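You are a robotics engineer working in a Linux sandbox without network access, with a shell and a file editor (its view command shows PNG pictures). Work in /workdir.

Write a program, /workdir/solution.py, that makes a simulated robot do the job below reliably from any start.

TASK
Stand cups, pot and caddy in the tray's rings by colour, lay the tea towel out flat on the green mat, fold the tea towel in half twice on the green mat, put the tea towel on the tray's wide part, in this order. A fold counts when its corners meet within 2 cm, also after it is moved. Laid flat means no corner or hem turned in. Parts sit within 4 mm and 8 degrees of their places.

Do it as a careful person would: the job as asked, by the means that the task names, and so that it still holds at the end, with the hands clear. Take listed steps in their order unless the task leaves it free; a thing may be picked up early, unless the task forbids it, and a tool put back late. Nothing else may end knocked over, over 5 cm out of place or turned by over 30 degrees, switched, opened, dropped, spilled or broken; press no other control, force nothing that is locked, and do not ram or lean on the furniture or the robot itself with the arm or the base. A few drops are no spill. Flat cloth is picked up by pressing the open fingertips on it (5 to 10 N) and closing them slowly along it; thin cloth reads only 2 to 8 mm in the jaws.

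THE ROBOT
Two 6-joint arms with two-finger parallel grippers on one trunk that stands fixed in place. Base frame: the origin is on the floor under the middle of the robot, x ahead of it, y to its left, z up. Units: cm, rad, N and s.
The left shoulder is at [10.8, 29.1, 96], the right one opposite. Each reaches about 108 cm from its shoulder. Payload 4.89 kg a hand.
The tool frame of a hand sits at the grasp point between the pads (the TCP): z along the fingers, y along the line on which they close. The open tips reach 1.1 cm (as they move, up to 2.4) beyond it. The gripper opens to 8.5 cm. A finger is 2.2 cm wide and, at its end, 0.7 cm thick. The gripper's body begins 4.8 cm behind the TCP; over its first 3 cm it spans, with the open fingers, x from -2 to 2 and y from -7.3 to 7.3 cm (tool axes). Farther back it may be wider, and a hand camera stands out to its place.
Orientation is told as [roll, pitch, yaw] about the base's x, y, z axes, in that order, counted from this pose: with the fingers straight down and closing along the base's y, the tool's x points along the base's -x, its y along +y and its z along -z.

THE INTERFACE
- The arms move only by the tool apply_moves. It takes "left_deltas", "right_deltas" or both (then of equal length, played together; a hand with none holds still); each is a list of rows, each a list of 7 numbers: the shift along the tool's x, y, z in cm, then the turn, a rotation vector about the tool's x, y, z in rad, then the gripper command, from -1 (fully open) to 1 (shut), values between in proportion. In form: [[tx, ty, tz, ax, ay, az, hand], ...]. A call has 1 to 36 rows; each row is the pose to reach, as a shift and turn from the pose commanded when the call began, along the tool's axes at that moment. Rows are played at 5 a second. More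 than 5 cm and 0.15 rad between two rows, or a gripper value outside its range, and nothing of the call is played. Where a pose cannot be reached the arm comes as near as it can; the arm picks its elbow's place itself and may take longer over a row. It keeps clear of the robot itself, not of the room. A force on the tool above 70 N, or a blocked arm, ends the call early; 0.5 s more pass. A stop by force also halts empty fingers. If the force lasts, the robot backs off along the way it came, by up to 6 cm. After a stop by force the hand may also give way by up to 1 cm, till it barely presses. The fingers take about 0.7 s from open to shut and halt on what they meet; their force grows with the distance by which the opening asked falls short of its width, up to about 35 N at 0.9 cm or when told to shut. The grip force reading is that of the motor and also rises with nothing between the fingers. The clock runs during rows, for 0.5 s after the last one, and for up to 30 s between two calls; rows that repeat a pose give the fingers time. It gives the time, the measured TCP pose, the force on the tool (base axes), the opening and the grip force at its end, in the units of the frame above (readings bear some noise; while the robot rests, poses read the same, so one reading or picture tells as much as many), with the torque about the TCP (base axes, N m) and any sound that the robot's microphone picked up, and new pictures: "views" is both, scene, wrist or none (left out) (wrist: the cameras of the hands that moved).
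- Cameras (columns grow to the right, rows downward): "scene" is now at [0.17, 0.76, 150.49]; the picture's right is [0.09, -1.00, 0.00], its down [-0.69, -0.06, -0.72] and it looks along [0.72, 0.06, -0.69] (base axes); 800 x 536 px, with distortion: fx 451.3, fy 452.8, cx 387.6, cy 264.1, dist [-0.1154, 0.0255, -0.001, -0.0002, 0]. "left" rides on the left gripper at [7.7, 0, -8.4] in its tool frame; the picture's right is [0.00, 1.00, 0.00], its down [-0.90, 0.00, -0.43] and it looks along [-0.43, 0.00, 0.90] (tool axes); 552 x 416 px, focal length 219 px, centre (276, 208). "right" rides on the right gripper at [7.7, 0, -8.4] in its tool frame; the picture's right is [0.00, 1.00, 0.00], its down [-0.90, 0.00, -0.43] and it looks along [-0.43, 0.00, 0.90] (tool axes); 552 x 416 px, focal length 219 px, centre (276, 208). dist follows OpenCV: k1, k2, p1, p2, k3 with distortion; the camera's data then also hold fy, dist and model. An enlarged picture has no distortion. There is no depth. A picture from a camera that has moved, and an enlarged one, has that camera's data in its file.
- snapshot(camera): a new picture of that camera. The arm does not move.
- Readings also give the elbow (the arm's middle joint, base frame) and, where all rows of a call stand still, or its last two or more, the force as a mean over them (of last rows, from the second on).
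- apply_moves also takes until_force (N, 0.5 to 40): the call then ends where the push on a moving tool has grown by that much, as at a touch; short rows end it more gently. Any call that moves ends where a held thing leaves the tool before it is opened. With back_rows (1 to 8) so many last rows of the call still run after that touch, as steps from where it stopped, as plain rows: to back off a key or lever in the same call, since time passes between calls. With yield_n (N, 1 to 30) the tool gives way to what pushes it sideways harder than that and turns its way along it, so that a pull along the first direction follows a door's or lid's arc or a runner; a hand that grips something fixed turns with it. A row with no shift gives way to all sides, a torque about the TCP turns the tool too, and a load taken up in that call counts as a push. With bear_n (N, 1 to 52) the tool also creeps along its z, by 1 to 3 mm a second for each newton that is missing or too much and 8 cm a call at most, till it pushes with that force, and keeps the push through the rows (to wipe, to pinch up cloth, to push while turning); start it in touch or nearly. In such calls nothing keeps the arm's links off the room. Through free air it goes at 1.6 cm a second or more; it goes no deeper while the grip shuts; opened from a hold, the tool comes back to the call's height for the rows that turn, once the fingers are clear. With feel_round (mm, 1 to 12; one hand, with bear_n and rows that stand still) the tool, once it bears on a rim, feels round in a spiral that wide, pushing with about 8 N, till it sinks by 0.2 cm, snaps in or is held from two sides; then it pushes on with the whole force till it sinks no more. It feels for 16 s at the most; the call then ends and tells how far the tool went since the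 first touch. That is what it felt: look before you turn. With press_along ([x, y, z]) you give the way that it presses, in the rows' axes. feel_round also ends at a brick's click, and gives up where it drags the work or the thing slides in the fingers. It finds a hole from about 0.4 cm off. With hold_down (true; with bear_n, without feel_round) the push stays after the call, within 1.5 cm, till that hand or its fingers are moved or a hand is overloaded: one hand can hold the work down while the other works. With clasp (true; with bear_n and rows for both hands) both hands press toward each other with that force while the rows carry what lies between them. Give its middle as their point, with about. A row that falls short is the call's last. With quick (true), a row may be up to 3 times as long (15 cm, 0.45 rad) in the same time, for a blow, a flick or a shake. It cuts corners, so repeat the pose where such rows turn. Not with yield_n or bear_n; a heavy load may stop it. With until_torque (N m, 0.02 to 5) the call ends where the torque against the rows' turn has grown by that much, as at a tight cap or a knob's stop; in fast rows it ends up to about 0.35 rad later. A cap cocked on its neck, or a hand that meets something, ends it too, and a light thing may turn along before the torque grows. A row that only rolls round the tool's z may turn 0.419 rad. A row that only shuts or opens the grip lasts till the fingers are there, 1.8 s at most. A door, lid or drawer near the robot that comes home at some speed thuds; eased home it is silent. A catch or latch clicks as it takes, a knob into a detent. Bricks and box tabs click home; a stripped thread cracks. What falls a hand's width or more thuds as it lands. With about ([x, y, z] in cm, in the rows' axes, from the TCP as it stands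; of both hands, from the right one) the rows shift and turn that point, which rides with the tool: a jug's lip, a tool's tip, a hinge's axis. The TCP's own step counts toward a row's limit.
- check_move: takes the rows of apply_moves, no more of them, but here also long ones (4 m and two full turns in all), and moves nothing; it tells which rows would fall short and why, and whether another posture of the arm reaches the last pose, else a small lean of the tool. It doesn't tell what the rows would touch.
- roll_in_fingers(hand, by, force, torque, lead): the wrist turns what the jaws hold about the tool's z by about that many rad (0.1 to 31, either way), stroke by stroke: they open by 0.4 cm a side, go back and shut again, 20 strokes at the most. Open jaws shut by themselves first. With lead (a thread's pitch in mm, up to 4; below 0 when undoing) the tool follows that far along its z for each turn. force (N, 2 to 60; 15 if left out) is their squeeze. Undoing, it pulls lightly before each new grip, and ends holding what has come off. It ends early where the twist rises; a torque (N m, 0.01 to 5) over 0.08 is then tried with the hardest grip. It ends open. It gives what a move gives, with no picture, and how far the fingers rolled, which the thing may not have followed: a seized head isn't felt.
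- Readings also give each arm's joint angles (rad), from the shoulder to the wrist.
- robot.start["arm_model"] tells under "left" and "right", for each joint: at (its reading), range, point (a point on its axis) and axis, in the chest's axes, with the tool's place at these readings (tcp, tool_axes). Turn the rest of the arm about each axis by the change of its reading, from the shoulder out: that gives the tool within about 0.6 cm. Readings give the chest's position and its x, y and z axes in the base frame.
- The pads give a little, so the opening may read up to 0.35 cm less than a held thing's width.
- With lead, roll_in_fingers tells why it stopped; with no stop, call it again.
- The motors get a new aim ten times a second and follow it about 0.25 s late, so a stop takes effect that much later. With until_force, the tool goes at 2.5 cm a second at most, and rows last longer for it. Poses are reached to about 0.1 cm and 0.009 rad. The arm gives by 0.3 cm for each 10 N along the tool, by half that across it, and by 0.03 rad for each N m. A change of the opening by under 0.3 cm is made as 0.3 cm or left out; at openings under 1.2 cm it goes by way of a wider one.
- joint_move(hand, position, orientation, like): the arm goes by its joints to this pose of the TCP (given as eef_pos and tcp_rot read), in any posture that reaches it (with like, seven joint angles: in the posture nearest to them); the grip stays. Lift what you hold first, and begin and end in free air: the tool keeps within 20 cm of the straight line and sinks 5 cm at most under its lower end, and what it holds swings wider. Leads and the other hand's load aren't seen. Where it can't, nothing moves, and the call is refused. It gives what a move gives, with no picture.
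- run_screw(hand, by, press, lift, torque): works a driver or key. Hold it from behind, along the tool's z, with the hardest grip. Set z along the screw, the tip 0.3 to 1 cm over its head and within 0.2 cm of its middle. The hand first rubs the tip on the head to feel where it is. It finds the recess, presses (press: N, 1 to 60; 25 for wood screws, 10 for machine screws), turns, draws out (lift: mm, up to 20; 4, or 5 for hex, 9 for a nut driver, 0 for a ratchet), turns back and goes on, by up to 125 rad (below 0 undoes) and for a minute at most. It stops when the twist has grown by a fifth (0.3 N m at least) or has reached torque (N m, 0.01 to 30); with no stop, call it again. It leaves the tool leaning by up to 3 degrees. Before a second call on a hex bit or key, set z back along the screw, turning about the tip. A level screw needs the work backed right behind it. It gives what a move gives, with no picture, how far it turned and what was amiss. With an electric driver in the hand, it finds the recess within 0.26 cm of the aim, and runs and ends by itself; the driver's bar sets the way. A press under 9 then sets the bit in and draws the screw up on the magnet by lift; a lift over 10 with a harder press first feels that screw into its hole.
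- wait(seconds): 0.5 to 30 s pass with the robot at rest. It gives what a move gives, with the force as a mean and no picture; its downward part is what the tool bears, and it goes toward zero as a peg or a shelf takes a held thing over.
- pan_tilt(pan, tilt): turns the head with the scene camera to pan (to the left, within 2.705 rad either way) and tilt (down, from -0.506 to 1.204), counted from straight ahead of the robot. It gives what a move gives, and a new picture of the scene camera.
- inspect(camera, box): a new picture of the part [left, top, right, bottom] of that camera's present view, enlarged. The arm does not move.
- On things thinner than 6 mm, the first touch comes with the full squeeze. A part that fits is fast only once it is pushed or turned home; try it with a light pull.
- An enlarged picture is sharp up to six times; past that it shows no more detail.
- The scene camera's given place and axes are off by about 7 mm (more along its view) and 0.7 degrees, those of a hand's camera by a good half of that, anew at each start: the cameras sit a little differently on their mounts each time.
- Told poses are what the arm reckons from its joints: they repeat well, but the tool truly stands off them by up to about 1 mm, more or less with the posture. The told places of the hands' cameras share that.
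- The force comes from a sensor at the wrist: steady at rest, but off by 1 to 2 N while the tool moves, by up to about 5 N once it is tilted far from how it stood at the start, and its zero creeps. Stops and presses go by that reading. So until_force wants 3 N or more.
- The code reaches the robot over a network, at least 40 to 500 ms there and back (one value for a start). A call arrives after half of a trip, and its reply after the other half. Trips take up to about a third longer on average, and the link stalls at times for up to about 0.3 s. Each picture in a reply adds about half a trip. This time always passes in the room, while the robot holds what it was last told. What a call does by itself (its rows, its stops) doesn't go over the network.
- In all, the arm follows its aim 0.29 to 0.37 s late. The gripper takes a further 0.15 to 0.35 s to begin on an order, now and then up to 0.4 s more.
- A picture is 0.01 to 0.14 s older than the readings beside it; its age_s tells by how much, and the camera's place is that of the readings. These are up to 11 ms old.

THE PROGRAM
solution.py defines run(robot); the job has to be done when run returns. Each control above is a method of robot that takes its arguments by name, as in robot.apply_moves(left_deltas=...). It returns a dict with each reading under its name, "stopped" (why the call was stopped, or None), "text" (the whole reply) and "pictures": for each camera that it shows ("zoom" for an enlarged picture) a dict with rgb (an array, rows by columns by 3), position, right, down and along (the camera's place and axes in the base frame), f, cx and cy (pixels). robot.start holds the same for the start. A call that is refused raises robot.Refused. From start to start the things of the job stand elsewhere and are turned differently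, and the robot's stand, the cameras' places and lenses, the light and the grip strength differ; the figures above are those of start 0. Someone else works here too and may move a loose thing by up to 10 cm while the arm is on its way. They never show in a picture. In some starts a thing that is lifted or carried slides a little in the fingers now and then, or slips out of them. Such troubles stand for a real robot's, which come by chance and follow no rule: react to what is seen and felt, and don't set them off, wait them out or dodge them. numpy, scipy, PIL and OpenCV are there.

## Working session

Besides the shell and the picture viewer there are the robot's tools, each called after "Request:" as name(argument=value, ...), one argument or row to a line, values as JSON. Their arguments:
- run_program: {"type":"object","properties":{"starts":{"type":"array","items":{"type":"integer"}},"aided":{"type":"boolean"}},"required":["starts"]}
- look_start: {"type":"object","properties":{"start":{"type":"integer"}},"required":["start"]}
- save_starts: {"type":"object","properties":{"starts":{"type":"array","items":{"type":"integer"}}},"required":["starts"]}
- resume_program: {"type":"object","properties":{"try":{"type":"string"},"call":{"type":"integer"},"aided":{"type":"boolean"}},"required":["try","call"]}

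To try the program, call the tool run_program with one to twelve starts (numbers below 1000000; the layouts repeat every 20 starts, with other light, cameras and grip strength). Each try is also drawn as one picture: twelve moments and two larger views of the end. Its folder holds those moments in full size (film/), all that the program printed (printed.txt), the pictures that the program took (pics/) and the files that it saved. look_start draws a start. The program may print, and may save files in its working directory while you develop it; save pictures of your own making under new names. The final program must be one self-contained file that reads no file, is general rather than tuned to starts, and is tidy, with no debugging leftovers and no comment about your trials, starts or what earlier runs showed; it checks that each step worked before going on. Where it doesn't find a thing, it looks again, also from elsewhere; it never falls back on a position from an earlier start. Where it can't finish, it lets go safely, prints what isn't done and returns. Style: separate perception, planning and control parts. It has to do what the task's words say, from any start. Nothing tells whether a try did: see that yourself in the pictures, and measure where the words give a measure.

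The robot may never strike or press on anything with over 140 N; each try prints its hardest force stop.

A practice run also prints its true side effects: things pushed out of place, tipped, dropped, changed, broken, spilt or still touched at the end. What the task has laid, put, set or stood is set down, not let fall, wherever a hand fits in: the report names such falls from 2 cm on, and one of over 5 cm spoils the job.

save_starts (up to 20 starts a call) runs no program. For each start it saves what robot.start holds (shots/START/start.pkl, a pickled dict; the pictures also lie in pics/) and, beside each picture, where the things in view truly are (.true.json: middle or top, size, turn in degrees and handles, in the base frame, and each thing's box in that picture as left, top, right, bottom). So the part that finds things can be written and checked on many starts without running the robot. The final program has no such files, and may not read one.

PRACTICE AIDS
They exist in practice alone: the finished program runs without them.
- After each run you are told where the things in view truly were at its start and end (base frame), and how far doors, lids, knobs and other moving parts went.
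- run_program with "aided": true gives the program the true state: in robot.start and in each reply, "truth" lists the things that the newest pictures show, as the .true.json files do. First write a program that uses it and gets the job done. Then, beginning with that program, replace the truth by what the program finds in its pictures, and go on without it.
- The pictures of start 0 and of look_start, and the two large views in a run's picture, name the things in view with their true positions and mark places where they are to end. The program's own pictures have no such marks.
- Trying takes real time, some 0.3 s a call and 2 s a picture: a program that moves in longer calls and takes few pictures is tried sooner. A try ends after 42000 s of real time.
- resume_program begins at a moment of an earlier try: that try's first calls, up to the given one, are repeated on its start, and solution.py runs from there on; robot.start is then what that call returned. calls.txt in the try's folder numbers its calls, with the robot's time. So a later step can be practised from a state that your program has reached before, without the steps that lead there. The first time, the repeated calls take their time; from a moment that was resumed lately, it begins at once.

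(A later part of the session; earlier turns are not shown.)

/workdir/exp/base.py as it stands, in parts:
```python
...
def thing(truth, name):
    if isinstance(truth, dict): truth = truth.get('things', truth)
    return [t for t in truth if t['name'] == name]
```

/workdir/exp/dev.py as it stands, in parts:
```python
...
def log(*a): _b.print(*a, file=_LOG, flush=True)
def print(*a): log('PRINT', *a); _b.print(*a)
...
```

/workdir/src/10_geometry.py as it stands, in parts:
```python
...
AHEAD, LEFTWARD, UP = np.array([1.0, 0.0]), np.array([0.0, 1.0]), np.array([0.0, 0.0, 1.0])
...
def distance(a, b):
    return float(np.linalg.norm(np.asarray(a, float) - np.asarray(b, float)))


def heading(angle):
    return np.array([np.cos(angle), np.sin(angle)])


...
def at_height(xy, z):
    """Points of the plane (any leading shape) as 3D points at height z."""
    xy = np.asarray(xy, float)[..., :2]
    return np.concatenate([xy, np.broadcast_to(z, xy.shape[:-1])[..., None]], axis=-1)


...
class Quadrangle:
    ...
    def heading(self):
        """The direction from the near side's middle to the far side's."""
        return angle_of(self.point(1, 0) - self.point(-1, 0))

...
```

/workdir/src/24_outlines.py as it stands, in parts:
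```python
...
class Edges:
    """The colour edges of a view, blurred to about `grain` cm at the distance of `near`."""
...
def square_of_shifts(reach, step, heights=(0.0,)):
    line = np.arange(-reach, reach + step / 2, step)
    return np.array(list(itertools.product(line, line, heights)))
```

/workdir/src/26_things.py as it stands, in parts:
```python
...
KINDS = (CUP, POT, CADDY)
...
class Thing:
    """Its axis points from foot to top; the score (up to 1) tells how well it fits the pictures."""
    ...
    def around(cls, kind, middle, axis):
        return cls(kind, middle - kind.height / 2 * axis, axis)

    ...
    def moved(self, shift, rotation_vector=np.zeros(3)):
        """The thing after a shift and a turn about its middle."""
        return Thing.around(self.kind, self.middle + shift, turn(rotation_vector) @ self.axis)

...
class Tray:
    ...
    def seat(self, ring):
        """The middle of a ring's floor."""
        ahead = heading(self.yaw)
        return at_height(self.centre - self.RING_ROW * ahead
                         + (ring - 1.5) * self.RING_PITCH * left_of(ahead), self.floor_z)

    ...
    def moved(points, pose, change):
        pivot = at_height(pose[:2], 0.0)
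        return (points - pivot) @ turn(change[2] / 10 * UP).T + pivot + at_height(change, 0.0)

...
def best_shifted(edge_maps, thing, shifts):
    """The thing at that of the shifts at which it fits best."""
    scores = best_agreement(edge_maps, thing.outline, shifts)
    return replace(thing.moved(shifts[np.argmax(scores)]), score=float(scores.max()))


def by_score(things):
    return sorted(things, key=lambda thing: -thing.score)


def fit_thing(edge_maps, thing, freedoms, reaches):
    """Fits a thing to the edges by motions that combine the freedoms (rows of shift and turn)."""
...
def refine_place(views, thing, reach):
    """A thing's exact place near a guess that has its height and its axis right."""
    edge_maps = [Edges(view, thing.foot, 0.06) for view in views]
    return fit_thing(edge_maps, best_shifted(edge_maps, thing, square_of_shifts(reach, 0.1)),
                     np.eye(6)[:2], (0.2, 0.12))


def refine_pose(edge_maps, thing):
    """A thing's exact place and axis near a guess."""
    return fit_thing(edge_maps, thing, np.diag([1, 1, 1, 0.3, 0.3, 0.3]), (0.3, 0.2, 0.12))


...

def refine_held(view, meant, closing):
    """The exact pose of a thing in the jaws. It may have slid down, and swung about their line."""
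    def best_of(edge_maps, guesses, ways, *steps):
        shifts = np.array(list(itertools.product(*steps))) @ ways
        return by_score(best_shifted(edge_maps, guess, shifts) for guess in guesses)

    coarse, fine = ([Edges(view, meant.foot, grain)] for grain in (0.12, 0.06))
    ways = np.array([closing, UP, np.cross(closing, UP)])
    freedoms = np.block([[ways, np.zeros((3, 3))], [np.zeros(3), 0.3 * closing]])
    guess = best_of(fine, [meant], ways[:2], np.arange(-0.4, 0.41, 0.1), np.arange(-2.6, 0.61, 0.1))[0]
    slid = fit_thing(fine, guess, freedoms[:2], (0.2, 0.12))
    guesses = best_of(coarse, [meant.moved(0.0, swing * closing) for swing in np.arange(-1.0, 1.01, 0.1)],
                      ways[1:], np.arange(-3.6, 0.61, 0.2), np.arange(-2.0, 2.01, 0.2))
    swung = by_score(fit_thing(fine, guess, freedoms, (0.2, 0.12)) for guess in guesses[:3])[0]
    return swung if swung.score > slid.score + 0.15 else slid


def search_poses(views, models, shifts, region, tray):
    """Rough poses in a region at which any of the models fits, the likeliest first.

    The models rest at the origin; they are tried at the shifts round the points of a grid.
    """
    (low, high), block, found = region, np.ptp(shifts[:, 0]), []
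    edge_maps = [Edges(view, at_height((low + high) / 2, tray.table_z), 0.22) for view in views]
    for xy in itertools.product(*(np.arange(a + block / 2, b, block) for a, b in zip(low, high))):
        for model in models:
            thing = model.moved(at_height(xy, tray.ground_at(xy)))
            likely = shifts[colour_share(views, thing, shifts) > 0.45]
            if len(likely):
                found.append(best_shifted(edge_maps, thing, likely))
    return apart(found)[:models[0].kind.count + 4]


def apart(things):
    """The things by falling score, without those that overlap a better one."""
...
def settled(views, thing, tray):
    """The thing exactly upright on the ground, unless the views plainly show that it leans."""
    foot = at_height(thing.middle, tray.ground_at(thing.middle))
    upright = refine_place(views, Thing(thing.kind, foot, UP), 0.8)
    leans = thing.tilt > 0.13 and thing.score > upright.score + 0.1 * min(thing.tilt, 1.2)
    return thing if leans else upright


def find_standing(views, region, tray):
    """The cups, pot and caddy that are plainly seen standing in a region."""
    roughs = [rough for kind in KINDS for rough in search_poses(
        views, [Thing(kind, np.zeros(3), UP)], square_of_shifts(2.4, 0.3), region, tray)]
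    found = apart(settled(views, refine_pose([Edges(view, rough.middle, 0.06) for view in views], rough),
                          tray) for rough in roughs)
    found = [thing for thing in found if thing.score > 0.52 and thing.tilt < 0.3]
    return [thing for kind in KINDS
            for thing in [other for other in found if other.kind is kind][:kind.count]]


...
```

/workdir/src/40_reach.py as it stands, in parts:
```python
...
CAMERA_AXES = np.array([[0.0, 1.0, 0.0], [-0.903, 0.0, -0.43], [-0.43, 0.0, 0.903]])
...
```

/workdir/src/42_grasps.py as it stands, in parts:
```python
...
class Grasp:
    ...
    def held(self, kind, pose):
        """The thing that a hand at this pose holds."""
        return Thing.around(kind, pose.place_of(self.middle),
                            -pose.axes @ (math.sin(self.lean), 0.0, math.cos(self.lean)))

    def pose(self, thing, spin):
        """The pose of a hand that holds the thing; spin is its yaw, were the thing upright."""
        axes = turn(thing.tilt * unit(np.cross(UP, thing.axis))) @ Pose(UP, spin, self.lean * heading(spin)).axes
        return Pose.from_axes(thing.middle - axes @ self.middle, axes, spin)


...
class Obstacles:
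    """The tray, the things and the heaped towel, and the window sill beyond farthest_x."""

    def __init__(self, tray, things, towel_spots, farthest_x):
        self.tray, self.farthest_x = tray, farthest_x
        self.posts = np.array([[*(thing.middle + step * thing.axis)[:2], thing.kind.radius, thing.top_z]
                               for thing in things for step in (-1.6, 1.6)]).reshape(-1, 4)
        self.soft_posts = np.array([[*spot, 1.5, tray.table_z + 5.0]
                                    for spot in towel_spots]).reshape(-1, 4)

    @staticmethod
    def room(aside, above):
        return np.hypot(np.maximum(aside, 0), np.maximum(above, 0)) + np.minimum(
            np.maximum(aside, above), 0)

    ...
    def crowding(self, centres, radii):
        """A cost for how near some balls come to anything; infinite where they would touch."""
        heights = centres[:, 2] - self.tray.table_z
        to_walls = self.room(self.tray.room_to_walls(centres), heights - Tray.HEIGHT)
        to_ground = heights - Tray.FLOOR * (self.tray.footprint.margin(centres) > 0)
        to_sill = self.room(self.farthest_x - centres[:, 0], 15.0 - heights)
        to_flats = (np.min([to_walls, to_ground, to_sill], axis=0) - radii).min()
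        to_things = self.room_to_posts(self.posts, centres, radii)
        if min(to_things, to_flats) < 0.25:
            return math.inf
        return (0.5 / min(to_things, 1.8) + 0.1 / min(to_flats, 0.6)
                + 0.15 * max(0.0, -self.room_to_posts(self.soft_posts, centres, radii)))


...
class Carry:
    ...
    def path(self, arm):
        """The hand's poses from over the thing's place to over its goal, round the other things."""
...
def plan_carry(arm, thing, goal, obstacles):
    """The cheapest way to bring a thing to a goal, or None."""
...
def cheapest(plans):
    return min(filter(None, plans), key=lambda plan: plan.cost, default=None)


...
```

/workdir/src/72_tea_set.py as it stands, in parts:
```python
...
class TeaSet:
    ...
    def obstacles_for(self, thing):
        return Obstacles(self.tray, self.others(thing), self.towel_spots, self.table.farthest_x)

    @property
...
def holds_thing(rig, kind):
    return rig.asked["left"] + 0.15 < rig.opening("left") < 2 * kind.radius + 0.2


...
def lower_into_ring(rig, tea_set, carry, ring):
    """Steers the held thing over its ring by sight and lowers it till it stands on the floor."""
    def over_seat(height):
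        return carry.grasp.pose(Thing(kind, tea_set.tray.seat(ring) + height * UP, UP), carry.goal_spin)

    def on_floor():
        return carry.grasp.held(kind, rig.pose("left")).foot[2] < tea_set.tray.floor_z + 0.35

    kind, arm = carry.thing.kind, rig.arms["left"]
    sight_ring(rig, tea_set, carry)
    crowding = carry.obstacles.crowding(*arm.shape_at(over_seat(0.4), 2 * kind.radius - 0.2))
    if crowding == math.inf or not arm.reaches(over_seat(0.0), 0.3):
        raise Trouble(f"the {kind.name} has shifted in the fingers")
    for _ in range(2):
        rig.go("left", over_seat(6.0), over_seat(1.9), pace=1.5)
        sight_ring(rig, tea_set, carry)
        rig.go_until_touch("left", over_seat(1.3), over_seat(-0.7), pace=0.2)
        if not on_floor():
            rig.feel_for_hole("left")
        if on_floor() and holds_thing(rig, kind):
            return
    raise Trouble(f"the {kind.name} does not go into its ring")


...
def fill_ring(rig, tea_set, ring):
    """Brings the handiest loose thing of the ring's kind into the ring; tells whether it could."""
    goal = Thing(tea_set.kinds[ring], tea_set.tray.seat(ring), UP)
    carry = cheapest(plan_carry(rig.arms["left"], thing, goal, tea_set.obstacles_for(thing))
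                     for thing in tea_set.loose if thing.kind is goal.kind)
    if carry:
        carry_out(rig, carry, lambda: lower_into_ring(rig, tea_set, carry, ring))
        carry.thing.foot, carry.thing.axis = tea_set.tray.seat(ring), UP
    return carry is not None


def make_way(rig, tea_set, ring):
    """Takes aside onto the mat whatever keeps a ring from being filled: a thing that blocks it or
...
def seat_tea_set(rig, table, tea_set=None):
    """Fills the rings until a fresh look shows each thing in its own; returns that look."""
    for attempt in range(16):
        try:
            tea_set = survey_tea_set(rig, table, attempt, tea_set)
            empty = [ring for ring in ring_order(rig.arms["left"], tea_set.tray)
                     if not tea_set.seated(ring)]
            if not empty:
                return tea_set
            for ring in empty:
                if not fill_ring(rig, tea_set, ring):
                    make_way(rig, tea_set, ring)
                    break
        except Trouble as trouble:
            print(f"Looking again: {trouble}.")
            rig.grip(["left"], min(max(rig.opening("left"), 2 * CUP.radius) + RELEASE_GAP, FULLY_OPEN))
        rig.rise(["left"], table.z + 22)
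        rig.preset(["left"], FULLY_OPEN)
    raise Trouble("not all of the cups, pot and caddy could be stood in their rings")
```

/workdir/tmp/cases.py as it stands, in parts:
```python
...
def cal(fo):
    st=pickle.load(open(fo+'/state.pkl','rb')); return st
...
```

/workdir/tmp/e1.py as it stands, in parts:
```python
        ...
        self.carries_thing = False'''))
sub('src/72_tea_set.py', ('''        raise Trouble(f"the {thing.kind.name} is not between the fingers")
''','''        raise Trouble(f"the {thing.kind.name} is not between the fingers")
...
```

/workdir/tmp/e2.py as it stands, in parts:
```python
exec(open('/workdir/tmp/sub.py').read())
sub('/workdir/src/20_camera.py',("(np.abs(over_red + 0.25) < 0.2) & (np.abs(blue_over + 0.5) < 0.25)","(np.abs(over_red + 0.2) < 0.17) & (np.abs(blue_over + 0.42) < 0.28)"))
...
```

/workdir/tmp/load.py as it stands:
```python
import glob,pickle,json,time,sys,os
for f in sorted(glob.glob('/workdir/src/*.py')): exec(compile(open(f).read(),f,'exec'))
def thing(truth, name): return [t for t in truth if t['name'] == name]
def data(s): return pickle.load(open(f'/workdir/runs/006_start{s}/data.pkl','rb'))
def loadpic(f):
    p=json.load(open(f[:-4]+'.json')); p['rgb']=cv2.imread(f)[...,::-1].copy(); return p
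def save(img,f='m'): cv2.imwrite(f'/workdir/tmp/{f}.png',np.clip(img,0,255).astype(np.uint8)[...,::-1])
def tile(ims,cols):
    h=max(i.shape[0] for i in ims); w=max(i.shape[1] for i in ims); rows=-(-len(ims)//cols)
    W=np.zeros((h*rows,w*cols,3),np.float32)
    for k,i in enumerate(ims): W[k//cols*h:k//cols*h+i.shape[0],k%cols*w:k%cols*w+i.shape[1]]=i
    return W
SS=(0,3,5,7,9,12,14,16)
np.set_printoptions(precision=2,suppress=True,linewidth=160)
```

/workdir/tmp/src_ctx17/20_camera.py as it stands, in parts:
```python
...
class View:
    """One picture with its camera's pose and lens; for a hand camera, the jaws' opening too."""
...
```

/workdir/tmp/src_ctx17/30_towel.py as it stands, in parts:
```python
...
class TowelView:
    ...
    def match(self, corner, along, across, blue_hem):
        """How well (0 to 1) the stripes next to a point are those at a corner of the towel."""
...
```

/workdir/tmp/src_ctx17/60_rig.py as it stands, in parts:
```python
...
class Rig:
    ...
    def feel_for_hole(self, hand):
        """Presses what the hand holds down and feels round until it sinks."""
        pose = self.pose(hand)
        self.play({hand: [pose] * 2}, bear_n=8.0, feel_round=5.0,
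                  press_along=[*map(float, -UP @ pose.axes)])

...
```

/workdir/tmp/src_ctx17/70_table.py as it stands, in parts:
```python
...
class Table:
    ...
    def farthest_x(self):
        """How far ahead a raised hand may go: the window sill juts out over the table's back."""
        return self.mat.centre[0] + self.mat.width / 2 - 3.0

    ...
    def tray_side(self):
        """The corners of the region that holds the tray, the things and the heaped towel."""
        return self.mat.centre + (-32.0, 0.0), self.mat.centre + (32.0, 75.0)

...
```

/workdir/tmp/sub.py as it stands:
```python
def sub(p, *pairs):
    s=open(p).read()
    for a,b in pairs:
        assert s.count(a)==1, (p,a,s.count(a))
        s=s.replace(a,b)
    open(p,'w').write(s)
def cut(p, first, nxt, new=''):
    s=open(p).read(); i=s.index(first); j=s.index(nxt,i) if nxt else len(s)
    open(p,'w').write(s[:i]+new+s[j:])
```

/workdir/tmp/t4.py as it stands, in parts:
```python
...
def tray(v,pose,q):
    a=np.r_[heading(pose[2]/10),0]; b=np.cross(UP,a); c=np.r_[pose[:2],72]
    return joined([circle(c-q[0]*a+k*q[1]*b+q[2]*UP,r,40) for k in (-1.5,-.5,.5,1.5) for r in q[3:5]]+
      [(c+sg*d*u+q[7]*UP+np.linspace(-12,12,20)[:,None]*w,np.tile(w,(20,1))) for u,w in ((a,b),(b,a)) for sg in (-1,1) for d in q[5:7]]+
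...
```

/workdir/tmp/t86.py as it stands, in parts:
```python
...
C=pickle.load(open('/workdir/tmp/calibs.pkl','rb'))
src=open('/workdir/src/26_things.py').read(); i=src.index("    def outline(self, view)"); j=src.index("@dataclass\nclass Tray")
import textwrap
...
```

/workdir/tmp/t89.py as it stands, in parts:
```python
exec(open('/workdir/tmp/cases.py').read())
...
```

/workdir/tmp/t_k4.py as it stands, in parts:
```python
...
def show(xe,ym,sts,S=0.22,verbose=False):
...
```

```bash
cd /workdir; python3 - <<'EOF'
exec(open('/workdir/tmp/sub.py').read())
cut('src/26_things.py','def refine_held','def search_poses','''def refine_held(view, meant, closing):
    """The exact pose of a thing in the jaws. It may have slid down, and swung about their line;
    the farther, the plainer that has to show."""
    def best_of(edge_maps, guesses, ways, *steps):
        shifts = np.array(list(itertools.product(*steps))) @ ways
        return by_score(best_shifted(edge_maps, guess, shifts) for guess in guesses)

    def belief(thing):
        return (thing.score - 0.07 * distance(thing.middle, meant.middle)
                - 0.25 * distance(thing.axis, meant.axis) - 0.08 * (thing in swung))

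    coarse, fine = ([Edges(view, meant.foot, grain)] for grain in (0.12, 0.06))
    ways = np.array([closing, UP, np.cross(closing, UP)])
    freedoms = np.block([[ways, np.zeros((3, 3))], [np.zeros(3), 0.3 * closing]])
    slid = [best_of(fine, [meant], ways[:2], np.arange(-0.4, 0.41, 0.1), np.arange(low, 0.61, 0.1))[0]
            for low in (-0.4, -2.6)]
    swung = best_of(coarse, [meant.moved(0.0, swing * closing) for swing in np.arange(-1.0, 1.01, 0.1)],
                    ways[1:], np.arange(-3.6, 0.61, 0.2), np.arange(-2.0, 2.01, 0.2))
    swung = [fit_thing(fine, guess, freedoms, (0.2, 0.12)) for guess in swung[:3] + slid[:1]]
    return max([fit_thing(fine, guess, freedoms[:2], (0.2, 0.12)) for guess in slid] + swung, key=belief)


''')
sub('src/26_things.py',('''thing.score > upright.score + 0.1 * min(thing.tilt, 1.2)''','''thing.score > upright.score + 0.05 + 0.06 * min(thing.tilt, 1.2)'''),
('''    found = apart(settled(views, refine_pose([Edges(view, rough.middle, 0.06) for view in views], rough),
                          tray) for rough in roughs)
    found = [thing for thing in found if thing.score > 0.52 and thing.tilt < 0.3]
''','''    found = apart(refine_place(views, rough, 0.8) for rough in roughs)
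    found = [settled(views, fit_leaning(views, thing), tray) for thing in found if thing.score > 0.45]
    found = [thing for thing in by_score(found) if thing.score > 0.52 and thing.tilt < 0.3]
'''),
('''def find_standing(''','''def fit_leaning(views, upright):
    """The best fit for a thing that seems upright if it were leaning, as it does on a rim."""
    edge_maps = [Edges(view, upright.middle, 0.06) for view in views]
    leans = [tilt * at_height(heading(step * math.pi / 5), 0.0) for tilt in (0.2, 0.33) for step in range(10)]
    guesses = by_score(best_shifted(edge_maps, upright.moved(0.0, lean), square_of_shifts(0.8, 0.1, (0.2, 0.4, 0.6)))
                       for lean in leans)
    return by_score(refine_pose(edge_maps, guess) for guess in guesses[:2])[0]


def find_standing('''))
EOF
cat > tmp/t94.py <<'EOF'
exec(open('/workdir/tmp/cases.py').read())
import re
K={k.name:k for k in KINDS}; V=r"\[ *([-\d.]+),? +([-\d.]+),? +([-\d.]+) *\]"
for fo in sorted(glob.glob('/workdir/runs/042_start*'))[int(sys.argv[1])::2]:
    if os.path.exists(fo+'/state.pkl'): st=cal(fo); M,W=st['mounts'],st['whites']
    else:
        ns={}; exec(open('/workdir/tmp/t70.py').read().split("if __name__")[0],ns); _,W,M,_=ns['replay_calib'](fo)
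    fs=sorted(glob.glob(fo+'/pics/*.png'))[3:]; k=-1
    for l in open(fo+'/log.txt'):
        if re.match(r'\s*\d+ pic (\w+)',l): k+=1
        m=re.search(r"refine_held \('(\w+) "+V+r" tilt (\d+) az [-\d]+ sc ([\d.]+) err "+V+r" tilt (\d+)', 'shift', array\("+V,l)
        if not m: continue
        g=m.groups(); kind=K[g[0]]; est,err,sh=(np.array(x,float) for x in (g[1:4],g[6:9],g[10:13]))
        p=loadpic(fs[k]); A=np.array([p['right'],p['down'],p['along']]); axes=(np.linalg.inv(CAMERA_AXES)@A).T
        v=View(p,M['left'],W['left'],2*kind.radius-0.1); meant=Thing.around(kind,est-sh,UP)
        h=refine_held(v,meant,axes[:,1]); e=h.middle-est+err
        print(fo[-2:],k,kind.name,'true',g[9],'old',g[4],g[5],err,'new %.0f %.2f'%(math.degrees(h.tilt),h.score),e,'CHG' if distance(e,err)>0.1 else '',flush=True)
EOF
(python3 tmp/t94.py 0 > tmp/a0.txt & python3 tmp/t94.py 1 > tmp/a1.txt; wait); cat tmp/a0.txt tmp/a1.txt | grep "CHG\|^77"; cat tmp/a?.txt | wc -l; python3 tmp/t89.py
```

```text
62 21 cup true 0 old 0 0.53 [0.02 0.03 0.09] new 0 0.50 [-0.22 -0.08  0.16] CHG
62 37 caddy true 4 old 0 0.69 [-0.07  0.39 -0.96] new 4 0.78 [-0.1   0.02 -0.18] CHG
64 16 cup true 0 old 0 0.81 [-0.02 -0.13  0.26] new 1 0.82 [ 0.14 -0.35  0.23] CHG
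68 22 cup true 4 old 0 0.74 [-0.32 -0.07 -0.08] new 0 0.86 [-0.1  -0.08 -0.08] CHG
68 23 cup true 4 old 4 0.84 [-0.36  0.    0.09] new 1 0.74 [-0.2  -0.08 -0.01] CHG
68 33 pot true 3 old 0 0.59 [ 0.17 -0.21 -0.1 ] new 1 0.72 [0.05 0.   0.1 ] CHG
74 64 cup true 0 old 0 0.81 [-0.36 -0.29  0.19] new 0 0.80 [-0.27 -0.2   0.2 ] CHG
77 15 caddy true 0 old 0 0.77 [ 0.07  0.08 -0.01] new 0 0.75 [ 0.08  0.06 -0.02] 
77 16 caddy true 0 old 0 0.68 [ 0.12 -0.02  0.02] new 0 0.69 [ 0.12 -0.03  0.03] 
77 32 pot true 0 old 1 0.84 [0.16 0.1  0.02] new 1 0.84 [0.16 0.1  0.02] 
77 56 pot true 1 old 1 0.53 [0.22 0.08 0.03] new 0 0.53 [0.22 0.06 0.04] 
77 58 pot true 18 old 40 0.22 [-1.43  0.47 -2.91] new 0 0.05 [ 0.68 -0.06  0.44] CHG
77 69 cup true 3 old 45 0.89 [ 1.51  1.08 -0.51] new 0 0.70 [-0.03  0.03  0.16] CHG
77 70 cup true 41 old 0 0.82 [ 0.79  0.61 -1.24] new 0 0.82 [ 0.79  0.61 -1.24] 
77 82 cup true 3 old 7 0.64 [1.58 0.29 0.22] new 0 0.50 [-0.16  0.09  0.03] CHG
77 83 cup true 3 old 0 0.80 [1.8  0.26 0.21] new 0 0.81 [1.83 0.02 0.22] CHG
63 29 cup true 2 old 0 0.72 [-0.07 -0.19  0.01] new 0 0.73 [-0.12 -0.08  0.02] CHG
75 29 cup true 0 old 0 0.67 [0.3  0.04 0.13] new 6 0.72 [ 0.07 -0.03 -0.12] CHG
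60
42 [78.98 25.2  83.19] cup [78.96 25.23 81.53] tilt 1 az -63 sc 0.57 low 78.9 [-0.    0.01 -0.41] 0.2s
45 [78.89 25.28 78.5 ] cup [78.91 25.24 77.05] tilt 1 az -148 sc 0.61 low 74.4 [-0.   -0.06 -0.21] 0.2s
59 [78.51 32.04 83.12] cup [78.92 31.37 79.37] tilt 21 az 124 sc 0.84 low 76.2 [ 0.41 -0.65 -2.5 ] 0.2s
61 [78.28 32.12 78.96] cup [78.38 32.18 76.24] tilt 1 az -165 sc 0.64 low 73.6 [ 0.08  0.05 -1.47] 0.2s
66 [78.45 31.84 79.74] cup [78.82 31.16 76.61] tilt 22 az 123 sc 0.76 low 73.4 [ 0.37 -0.66 -1.87] 0.2s
80 [78.2  38.28 83.1 ] pot [78.17 38.25 81.84] tilt 1 az 160 sc 0.71 low 78.9 [-0.04 -0.03 -0.27] 0.2s
82 [78.38 37.24 78.58] pot [78.37 37.2  77.31] tilt 1 az 150 sc 0.73 low 74.4 [-0.04 -0.03 -0.27] 0.2s
94 [77.8  44.16 83.23] caddy [77.74 44.11 81.91] tilt 1 az 175 sc 0.67 low 79.0 [-0.08 -0.06 -0.32] 0.2s
97 [77.78 44.13 78.64] caddy [77.83 44.15 77.31] tilt 1 az 168 sc 0.73 low 74.4 [ 0.03  0.02 -0.33] 0.2s
```

```bash
cd /workdir; sed -i 's/V=r".*"$/V=r"\\[ *([-\\d.]+) *,? +([-\\d.]+) *,? +([-\\d.]+) *\\]"/' tmp/t94.py; (python3 tmp/t94.py 0 > tmp/a0.txt & python3 tmp/t94.py 1 > tmp/a1.txt; wait); cat tmp/a0.txt tmp/a1.txt | grep "CHG\|^77"; cat tmp/a?.txt | wc -l
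```

```text
62 21 cup true 0 old 0 0.53 [0.02 0.03 0.09] new 0 0.50 [-0.22 -0.08  0.16] CHG
62 37 caddy true 4 old 0 0.69 [-0.07  0.39 -0.96] new 4 0.78 [-0.1   0.02 -0.18] CHG
62 38 caddy true 3 old 4 0.81 [-0.15  0.13 -0.21] new 0 0.65 [-0.02  0.39 -0.95] CHG
64 16 cup true 0 old 0 0.81 [-0.02 -0.13  0.26] new 1 0.82 [ 0.14 -0.35  0.23] CHG
68 22 cup true 4 old 0 0.74 [-0.32 -0.07 -0.08] new 0 0.86 [-0.1  -0.08 -0.08] CHG
68 23 cup true 4 old 4 0.84 [-0.36  0.    0.09] new 1 0.74 [-0.2  -0.08 -0.01] CHG
68 33 pot true 3 old 0 0.59 [ 0.17 -0.21 -0.1 ] new 1 0.72 [0.05 0.   0.1 ] CHG
74 16 caddy true 0 old 0 0.75 [-0.15  0.03  0.12] new 0 0.80 [-0.15 -0.15 -0.04] CHG
74 64 cup true 0 old 0 0.81 [-0.36 -0.29  0.19] new 0 0.80 [-0.27 -0.2   0.2 ] CHG
77 15 caddy true 0 old 0 0.77 [ 0.07  0.08 -0.01] new 0 0.75 [ 0.08  0.06 -0.02] 
77 16 caddy true 0 old 0 0.68 [ 0.12 -0.02  0.02] new 0 0.69 [ 0.12 -0.03  0.03] 
77 32 pot true 0 old 1 0.84 [0.16 0.1  0.02] new 1 0.84 [0.16 0.1  0.02] 
77 33 pot true 1 old 0 0.91 [0.18 0.1  0.07] new 0 0.92 [0.18 0.1  0.08] 
77 56 pot true 1 old 1 0.53 [0.22 0.08 0.03] new 0 0.53 [0.22 0.06 0.04] 
77 57 pot true 0 old 43 0.57 [ 1.28 -0.07 -0.06] new 0 0.38 [ 0.18  0.05 -0.06] CHG
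77 58 pot true 18 old 40 0.22 [-1.43  0.47 -2.91] new 0 0.05 [ 0.68 -0.06  0.44] CHG
77 66 pot true 1 old 0 0.59 [0.07 0.05 0.01] new 0 0.54 [0.07 0.03 0.03] 
77 67 pot true 0 old 0 0.49 [ 0.08 -0.03 -1.65] new 0 0.49 [0.08 0.03 0.01] CHG
77 69 cup true 3 old 45 0.89 [ 1.51  1.08 -0.51] new 0 0.70 [-0.03  0.03  0.16] CHG
77 70 cup true 41 old 0 0.82 [ 0.79  0.61 -1.24] new 0 0.82 [ 0.79  0.61 -1.24] 
77 72 cup true 1 old 0 0.60 [0.1  0.15 0.1 ] new 0 0.62 [0.1  0.16 0.1 ] 
77 73 cup true 2 old 0 0.61 [ 0.11  0.08 -0.02] new 0 0.61 [ 0.11  0.07 -0.02] 
77 81 cup true 3 old 0 0.64 [-0.2   0.06  0.04] new 0 0.67 [-0.19  0.04  0.03] 
77 82 cup true 3 old 7 0.64 [1.58 0.29 0.22] new 0 0.50 [-0.16  0.09  0.03] CHG
77 83 cup true 3 old 0 0.80 [1.8  0.26 0.21] new 0 0.81 [1.83 0.02 0.22] CHG
77 94 cup true 3 old 0 0.84 [-0.12  0.04 -0.09] new 0 0.85 [-0.12  0.05 -0.1 ] 
77 95 cup true 3 old 0 0.33 [-0.09 -0.2  -0.1 ] new 0 0.34 [-0.09 -0.22 -0.1 ] 
63 29 cup true 2 old 0 0.72 [-0.07 -0.19  0.01] new 0 0.73 [-0.12 -0.08  0.02] CHG
75 29 cup true 0 old 0 0.67 [0.3  0.04 0.13] new 6 0.72 [ 0.07 -0.03 -0.12] CHG
102
```

```bash
cd /workdir; python3 - <<'EOF'
exec(open('/workdir/tmp/sub.py').read())
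sub('src/72_tea_set.py',('''    def on_floor():
        return carry.grasp.held(kind, rig.pose("left")).foot[2] < tea_set.tray.floor_z + 0.35
''','''    def height():
        return carry.grasp.held(kind, rig.pose("left")).foot[2] - tea_set.tray.floor_z
'''),('''    def over_seat(height):
        return carry.grasp.pose(Thing(kind, tea_set.tray.seat(ring) + height * UP, UP), carry.goal_spin)
''','''    def over_seat(above):
        return carry.grasp.pose(Thing(kind, tea_set.tray.seat(ring) + above * UP, UP), carry.goal_spin)
'''),('''over_seat(-0.7), pace=0.2)
        if not on_floor():
            rig.feel_for_hole("left")
        if on_floor() and holds_thing(rig, kind):
''','''over_seat(-1.6), pace=0.2)
        if height() > 0.22:
            rig.feel_for_hole("left")
        if height() < 0.35 and holds_thing(rig, kind):
'''),('''    """Brings the handiest loose thing of the ring's kind into the ring; tells whether it could."""
    goal = Thing(tea_set.kinds[ring], tea_set.tray.seat(ring), UP)
    carry = cheapest(plan_carry(rig.arms["left"], thing, goal, tea_set.obstacles_for(thing))
                     for thing in tea_set.loose if thing.kind is goal.kind)
''','''    """Brings a loose thing of the ring's kind into the ring, the handiest one unless one has tipped
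    over. Tells whether it could."""
    goal = Thing(tea_set.kinds[ring], tea_set.tray.seat(ring), UP)
    things = [thing for thing in tea_set.loose if thing.kind is goal.kind]
    carry = cheapest(plan_carry(rig.arms["left"], thing, goal, tea_set.obstacles_for(thing))
                     for thing in [thing for thing in things if thing.tilt > 0.1] or things)
'''),('''    for attempt in range(16):
''','''    cleared_for = None
    for attempt in range(16):
'''),('''            for ring in empty:
                if not fill_ring(rig, tea_set, ring):
                    make_way(rig, tea_set, ring)
''','''            for ring in sorted(empty, key=lambda ring: ring != cleared_for):
                if not fill_ring(rig, tea_set, ring):
                    make_way(rig, tea_set, ring)
                    cleared_for = ring
'''),('self.towel_spots, self.table.farthest_x)','self.towel_spots,\n                         self.table.farthest_x, self.table.tray_side[1][1] + 3.0)'))
sub('src/42_grasps.py',('''    """The tray, the things and the heaped towel, and the window sill beyond farthest_x."""

    def __init__(self, tray, things, towel_spots, farthest_x):
        self.tray, self.farthest_x = tray, farthest_x
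''','''    """The tray, the things and the heaped towel; the window sill beyond farthest_x, and whatever
    may stand on the table beyond farthest_y."""

    def __init__(self, tray, things, towel_spots, farthest_x, farthest_y):
        self.tray, self.farthest_x, self.farthest_y = tray, farthest_x, farthest_y
'''),('''        to_flats = (np.min([to_walls, to_ground, to_sill], axis=0) - radii).min()
''','''        to_beyond = self.room(self.farthest_y - centres[:, 1], heights - 18.0)
        to_flats = (np.min([to_walls, to_ground, to_sill, to_beyond], axis=0) - radii).min()
'''))
EOF
cat tmp/t87.py; python3 - <<'EOF'
import json,glob,numpy as np
for L in range(20):
    T={}
    for f in glob.glob(f'/workdir/shots/{L}/pics/*.true.json'):
        for t in json.load(open(f))['things']: T[t['name']]=t
    mat=[t for n,t in T.items() if 'mat' in n][0]; m=np.array(mat['top'][:2])
    print(L,[(n[:8],np.round(np.array(t.get('centre',t.get('top'))[:2])-m).tolist(),t.get('size')) for n,t in T.items() if (t.get('centre') or t.get('top') or [0,0])[1]>m[1]+66 and (t.get('centre') or t.get('top'))[2]>70])
EOF
```

```text
# plans on all layouts from the truth; then random tipped things
exec(open('/workdir/tmp/load.py').read())
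NM={'small tea cup':CUP,'sugar pot':POT,'tea caddy':CADDY}
def scene(L):
    st=pickle.load(open(f'/workdir/shots/{L}/start.pkl','rb')); T={}
    for f in glob.glob(f'/workdir/shots/{L}/pics/*scene*.true.json'): T=json.load(open(f))['things']
    g=lambda n:[t for t in T if t['name']==n][0]; z=72.03
    table=Table(z,Rectangle(np.array(g('green mat')['top'][:2]),LEFTWARD,54.0,52.0)); t=g('tea tray'); w=g("tray's wide part")
    tray=Tray(np.array(t['centre'][:2]),angle_of(np.array(w['top'][:2])-t['centre'][:2]),z)
    things=[Thing(NM[t['name']],np.r_[t['centre'][:2],z],UP) for t in T if t['name'] in NM]
    c=np.array(g('tea towel')['centre'][:2]); spots=c+square_of_shifts(6,3)[:,:2]*(0.7,1.5)
    return Arm(st,'left'),table,tray,things,spots
if __name__=='__main__' and len(sys.argv)>1:
  for L in range(int(sys.argv[1]),20,2):
    for kinds in ([CUP,CUP,POT,CADDY],[CADDY,POT,CUP,CUP]):
        arm,table,tray,things,spots=scene(L); ts=TeaSet(table,tray,kinds,things,spots); out=[]; t0=time.time()
        for ring in ring_order(arm,tray):
            goal=Thing(kinds[ring],tray.seat(ring),UP)
            c=cheapest(plan_carry(arm,t,goal,ts.obstacles_for(t)) for t in ts.loose if t.kind is goal.kind)
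            if not c: out.append('NONE'); continue
            p=c.path(arm); det=distance(p[0].position,p[1].position)+distance(p[1].position,p[2].position)-distance(p[0].position,p[2].position)
            out.append(f"{c.cost:.1f} l{c.grasp.lean:+.1f} y{c.pick_spin:+.1f} {c.goal_spin:+.1f} d{det:.0f}{'' if arm.reaches(p[1]) else '!'}"); c.thing.foot=goal.foot
        print(L,len(things),'%.0fs'%(time.time()-t0),' | '.join(out),flush=True)
0 []
1 []
2 []
3 []
4 []
5 [('teapot l', [9.0, 90.0], [8.6, 8.6, 4.0]), ('microfib', [-19.0, 98.0], None), ('teapot', [9.0, 90.0], [25.3, 14.0, 11.9])]
6 [('teapot l', [9.0, 90.0], [8.6, 8.6, 4.0]), ('microfib', [-19.0, 98.0], None), ('teapot', [9.0, 90.0], [25.3, 14.0, 11.9])]
7 [('teapot l', [9.0, 90.0], [8.6, 8.6, 4.0]), ('teapot', [9.0, 90.0], [25.3, 14.0, 11.9]), ('microfib', [-19.0, 98.0], None)]
8 [('teapot l', [9.0, 90.0], [8.6, 8.6, 4.0]), ('microfib', [-19.0, 98.0], None)]
9 []
10 []
11 []
12 [('teapot l', [9.0, 90.0], [8.6, 8.6, 4.0]), ('microfib', [-19.0, 98.0], None), ('teapot', [9.0, 90.0], [25.3, 14.0, 11.9])]
13 []
14 []
15 [('teapot l', [9.0, 90.0], [8.6, 8.6, 4.0]), ('teapot', [9.0, 90.0], [25.3, 14.0, 11.9]), ('microfib', [-19.0, 98.0], None)]
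16 []
17 [('teapot l', [9.0, 90.0], [8.6, 8.6, 4.0]), ('teapot', [9.0, 90.0], [25.3, 14.0, 11.9]), ('microfib', [-19.0, 98.0], None)]
18 []
19 [('microfib', [-19.0, 98.0], None), ('teapot l', [9.0, 90.0], [8.6, 8.6, 4.0]), ('teapot', [9.0, 90.0], [25.3, 14.0, 11.9])]
```

```bash
cd /workdir; (python3 tmp/t87.py 0 > tmp/a0.txt & python3 tmp/t87.py 1 > tmp/a1.txt; wait); cat tmp/a0.txt tmp/a1.txt | sort -n | awk 'NR%1==0' | cut -c1-150; python3 tmp/t88.py 0 | tail -12 | cut -c1-160
```

```text
0 4 1s 1.1 l+0.4 y+0.2 +0.2 d0 | 0.9 l+0.1 y+0.0 +0.0 d0 | 0.9 l+0.0 y+0.0 +0.0 d0 | 0.9 l+0.1 y+0.0 +0.0 d0
0 4 1s 1.1 l+0.4 y+0.3 +0.3 d-0 | 0.9 l+0.1 y+0.0 +0.0 d0 | 0.9 l+0.0 y+0.0 +0.0 d-0 | 0.9 l+0.0 y+0.0 +0.0 d0
1 4 1s 0.9 l+0.0 y+0.0 +0.0 d0 | 1.0 l+0.0 y+0.9 +0.9 d0 | 1.0 l+0.0 y-1.1 -1.1 d2 | 1.0 l+0.1 y-1.1 -1.1 d2
1 4 1s 0.9 l+0.0 y+0.0 +0.0 d0 | 1.0 l+0.1 y-1.1 -1.1 d2 | 1.0 l+0.0 y-1.1 -1.1 d0 | 1.0 l+0.0 y-1.1 -1.1 d9
2 4 1s 0.9 l+0.0 y+0.0 +0.0 d0 | 1.0 l+0.0 y+0.9 +0.9 d0 | 1.0 l+0.0 y-1.1 -1.1 d2 | 1.0 l+0.0 y-1.1 -1.1 d3
2 4 1s 0.9 l+0.0 y+0.0 +0.0 d3 | 1.0 l+0.0 y-1.1 -1.1 d3 | 1.0 l+0.0 y-1.1 -1.1 d0 | 1.0 l+0.0 y-1.1 -1.1 d2
3 4 1s 1.1 l+0.4 y+0.0 +0.0 d0 | 0.9 l+0.0 y+0.6 +0.6 d0 | 0.9 l+0.0 y+0.0 +0.0 d-0 | 0.9 l+0.1 y+0.0 +0.0 d1
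3 4 1s 1.1 l+0.4 y+0.0 +0.0 d1 | 0.9 l+0.1 y+0.0 +0.0 d0 | 0.9 l+0.0 y+0.6 +0.6 d0 | 0.9 l+0.0 y+0.0 +0.0 d0
4 4 1s 1.6 l+0.7 y+1.3 +0.0 d0 | 1.0 l+0.3 y+0.0 +0.0 d1 | 0.9 l+0.1 y+0.0 +0.0 d0 | 0.9 l+0.1 y+0.0 +0.0 d0
4 4 2s 1.5 l+0.7 y-0.8 -0.5 d0 | 1.0 l+0.3 y+0.0 +0.0 d0 | 0.9 l+0.1 y+0.0 +0.0 d0 | 0.9 l+0.0 y+0.0 +0.0 d-0
5 4 1s 0.9 l+0.0 y+0.0 +0.0 d-0 | 1.0 l+0.0 y-0.9 -0.9 d0 | 1.0 l+0.0 y-0.9 -0.9 d1 | 1.0 l+0.2 y-0.9 -0.9 d4
5 4 1s 0.9 l+0.0 y+0.0 +0.0 d0 | 1.0 l+0.2 y-0.9 -0.9 d3 | 1.0 l+0.0 y-0.9 -0.9 d0 | 1.0 l+0.0 y-0.9 -0.9 d7
6 4 1s 0.9 l+0.0 y+0.0 +0.0 d0 | 1.0 l+0.0 y-0.9 -0.9 d-0 | 1.0 l+0.0 y-1.1 -1.1 d1 | 1.0 l+0.2 y-1.1 -1.1 d4
6 4 1s 0.9 l+0.0 y+0.0 +0.0 d0 | 1.0 l+0.2 y-1.1 -1.1 d1 | 1.0 l+0.0 y-1.1 -1.1 d1 | 1.0 l+0.0 y-1.1 -1.1 d12
7 4 1s 0.9 l+0.0 y+0.0 +0.0 d0 | 1.0 l+0.0 y-0.5 -0.9 d5 | 1.0 l+0.0 y-0.9 -0.9 d1 | 1.0 l+0.0 y-1.1 -1.1 d2
7 4 1s 0.9 l+0.0 y+0.0 +0.0 d0 | 1.0 l+0.0 y-0.9 -0.9 d1 | 1.0 l+0.0 y-0.9 -0.9 d2 | 1.0 l+0.0 y-0.9 -0.9 d7
8 4 1s 0.9 l+0.0 y+0.0 +0.0 d0 | 1.0 l+0.0 y+0.6 +0.9 d0 | 1.0 l+0.0 y-1.1 -1.1 d2 | 1.0 l+0.0 y-1.1 -1.1 d5
8 4 1s 0.9 l+0.0 y+0.0 +0.0 d0 | 1.0 l+0.0 y-1.1 -1.1 d3 | 1.0 l+0.0 y-1.1 -1.1 d1 | 1.0 l+0.0 y-1.1 -1.1 d3
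9 4 1s 0.9 l+0.0 y+0.0 +0.0 d0 | 1.0 l+0.0 y-0.9 -0.9 d4 | 1.0 l+0.0 y-0.9 -0.9 d1 | 1.0 l+0.1 y-0.9 -0.9 d5
9 4 1s 0.9 l+0.0 y+0.0 +0.0 d0 | 1.0 l+0.1 y-0.9 -0.9 d3 | 1.0 l+0.0 y-0.9 -0.9 d1 | 1.0 l+0.0 y-1.1 -1.1 d9
10 4 1s 0.9 l+0.0 y+0.0 +0.0 d0 | 1.0 l+0.0 y+0.9 +0.9 d0 | 1.0 l+0.0 y-1.1 -1.1 d0 | 1.0 l+0.0 y-1.1 -1.1 d0
10 4 1s 0.9 l+0.0 y+0.0 +0.0 d0 | 1.0 l+0.0 y-1.1 -1.1 d0 | 1.0 l+0.0 y-1.1 -1.1 d0 | 1.0 l+0.0 y-1.1 -1.1 d0
11 4 1s 0.9 l+0.0 y+0.0 +0.0 d0 | 1.0 l+0.0 y-0.9 -0.9 d0 | 1.0 l+0.0 y-0.9 -0.9 d1 | 1.0 l+0.0 y-0.9 -0.9 d11
11 4 1s 0.9 l+0.0 y+0.0 +0.0 d0 | 1.0 l+0.0 y-0.9 -0.9 d10 | 1.0 l+0.0 y-0.9 -0.9 d0 | 1.0 l+0.0 y-1.1 -1.1 d2
12 4 1s 1.1 l+0.4 y+0.0 +0.0 d-0 | 1.2 l+0.4 y-0.8 -0.8 d1 | 1.2 l+0.4 y-0.9 -0.9 d0 | 1.2 l+0.4 y-0.9 -0.9 d3
12 4 2s 1.1 l+0.4 y-0.5 -0.5 d1 | 1.3 l+0.5 y-0.9 -0.9 d1 | 1.2 l+0.4 y-0.9 -0.9 d0 | 1.2 l+0.4 y-0.9 -0.9 d0
13 4 1s 0.9 l+0.0 y+0.0 +0.0 d-0 | 1.0 l+0.0 y+0.9 +0.9 d0 | 1.0 l+0.0 y+0.9 +0.9 d2 | 1.0 l+0.0 y+0.9 +0.9 d3
13 4 1s 0.9 l+0.0 y+0.0 +0.0 d0 | 1.0 l+0.0 y+0.9 +0.9 d3 | 1.0 l+0.0 y+0.9 +0.9 d0 | 1.0 l+0.0 y-1.1 -1.1 d7
14 4 4s 1.5 l+0.7 y+0.2 +0.0 d0 | 2.5 l+0.6 y-0.6 -0.5 d0 | NONE | 1.2 l+0.5 y+0.5 +0.5 d0
14 4 5s 1.5 l+0.7 y-0.5 -0.5 d-0 | 1.9 l+0.6 y-0.5 -0.5 d0 | NONE | 1.2 l+0.5 y+0.5 +0.5 d0
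15 4 1s 0.9 l+0.0 y+0.0 +0.0 d0 | 1.0 l+0.0 y-0.9 -0.9 d0 | 1.0 l+0.0 y-0.9 -0.9 d2 | 1.0 l+0.1 y-0.9 -0.9 d6
15 4 1s 0.9 l+0.0 y+0.0 +0.0 d0 | 1.0 l+0.1 y-0.9 -0.9 d3 | 1.0 l+0.0 y-0.9 -0.9 d1 | 1.0 l+0.0 y-1.1 -1.1 d9
16 4 1s 1.0 l+0.3 y+0.0 +0.0 d0 | 0.9 l+0.0 y+0.0 +0.0 d0 | 0.9 l+0.0 y+0.0 +0.0 d0 | 0.9 l+0.0 y+0.0 +0.0 d0
16 4 1s 1.0 l+0.3 y+0.0 +0.0 d2 | 0.9 l+0.0 y+0.0 +0.0 d0 | 0.9 l+0.0 y+0.0 +0.0 d0 | 0.9 l+0.0 y+0.0 +0.0 d0
17 4 1s 1.2 l+0.5 y+0.5 +0.3 d0 | 0.9 l+0.2 y+0.0 +0.0 d0 | 0.9 l+0.0 y+0.0 +0.0 d0 | 0.9 l+0.1 y-0.2 -0.2 d0
17 4 1s 1.2 l+0.5 y+0.6 +0.3 d0 | 0.9 l+0.2 y+0.0 +0.0 d0 | 0.9 l+0.0 y+0.0 +0.0 d0 | 0.9 l+0.0 y+0.0 +0.0 d0
18 4 1s 0.9 l+0.0 y+0.0 +0.0 d0 | 1.0 l+0.0 y-0.9 -0.9 d1 | 1.0 l+0.0 y-1.1 -1.1 d3 | 1.0 l+0.0 y-1.1 -1.1 d7
18 4 1s 0.9 l+0.0 y+0.0 +0.0 d0 | 1.0 l+0.0 y-0.9 -0.9 d4 | 1.0 l+0.0 y-1.1 -1.1 d0 | 1.0 l+0.0 y-1.1 -1.1 d3
19 4 1s 0.9 l+0.0 y+0.0 +0.0 d0 | 1.0 l+0.0 y-0.8 -0.9 d3 | 1.0 l+0.0 y-0.9 -0.9 d0 | 1.0 l+0.0 y-1.1 -1.1 d13
19 4 1s 0.9 l+0.0 y+0.0 +0.0 d0 | 1.0 l+0.0 y-0.9 -0.9 d0 | 1.0 l+0.0 y-0.9 -0.9 d1 | 1.0 l+0.0 y-0.9 -0.9 d4
8 lay then direct cup [91.84 30.73 75.34] -59 m 8.4 room 2.9 [ 1.39 -1.4   2.1  -0.6 ] views 3 3s
15 direct pot [66.12 17.49 74.76] 29 m -11.7 room 7.3 [ 1.91  0.8   0.51 -1.88] views 3 1s
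17 direct pot [70.86 17.35 74.76] 157 m -10.5 room 6.6 [ 1.92 -1.   -0.41 -2.67] views 3 0s
8 direct pot [91.35 30.29 75.36] 165 m 7.9 room 2.6 [ 2.7  -1.    0.05  1.26] views 3 1s
0 direct pot [92.87 40.53 75.36] 77 m 11.3 room 9.1 [1.91 0.9  1.19 0.63] views 3 0s
18 direct cup [90.98 12.12 74.74] 172 m -4.2 room 4.6 [ 2.52 -0.9  -0.46 -1.41] views 3 1s
17 stand caddy [99.86 27.14 75.1 ] 111 m 10.2 room 20.0 [ 1.9  -1.1  -1.21 -2.04] views 3 1s
2 direct cup [91.91 10.73 74.74] -173 m -11.8 room 12.7 [ 1.76 -0.7   0.12 -1.57] views 3 0s
9 none pot [73.69 19.29 74.76] -138 m -7.3 room 0.3 None views 3 4s
5 none caddy [84.88 13.54 74.5 ] -6 m -2.7 room 1.2 None views 3 3s
8 none cup [74.8  12.37 74.74] -53 m -10.5 room 0.1 None views 3 4s
Counter({'direct': 49, 'lay then direct': 13, 'stand': 4, 'none': 3, 'lay then stand': 1})
```

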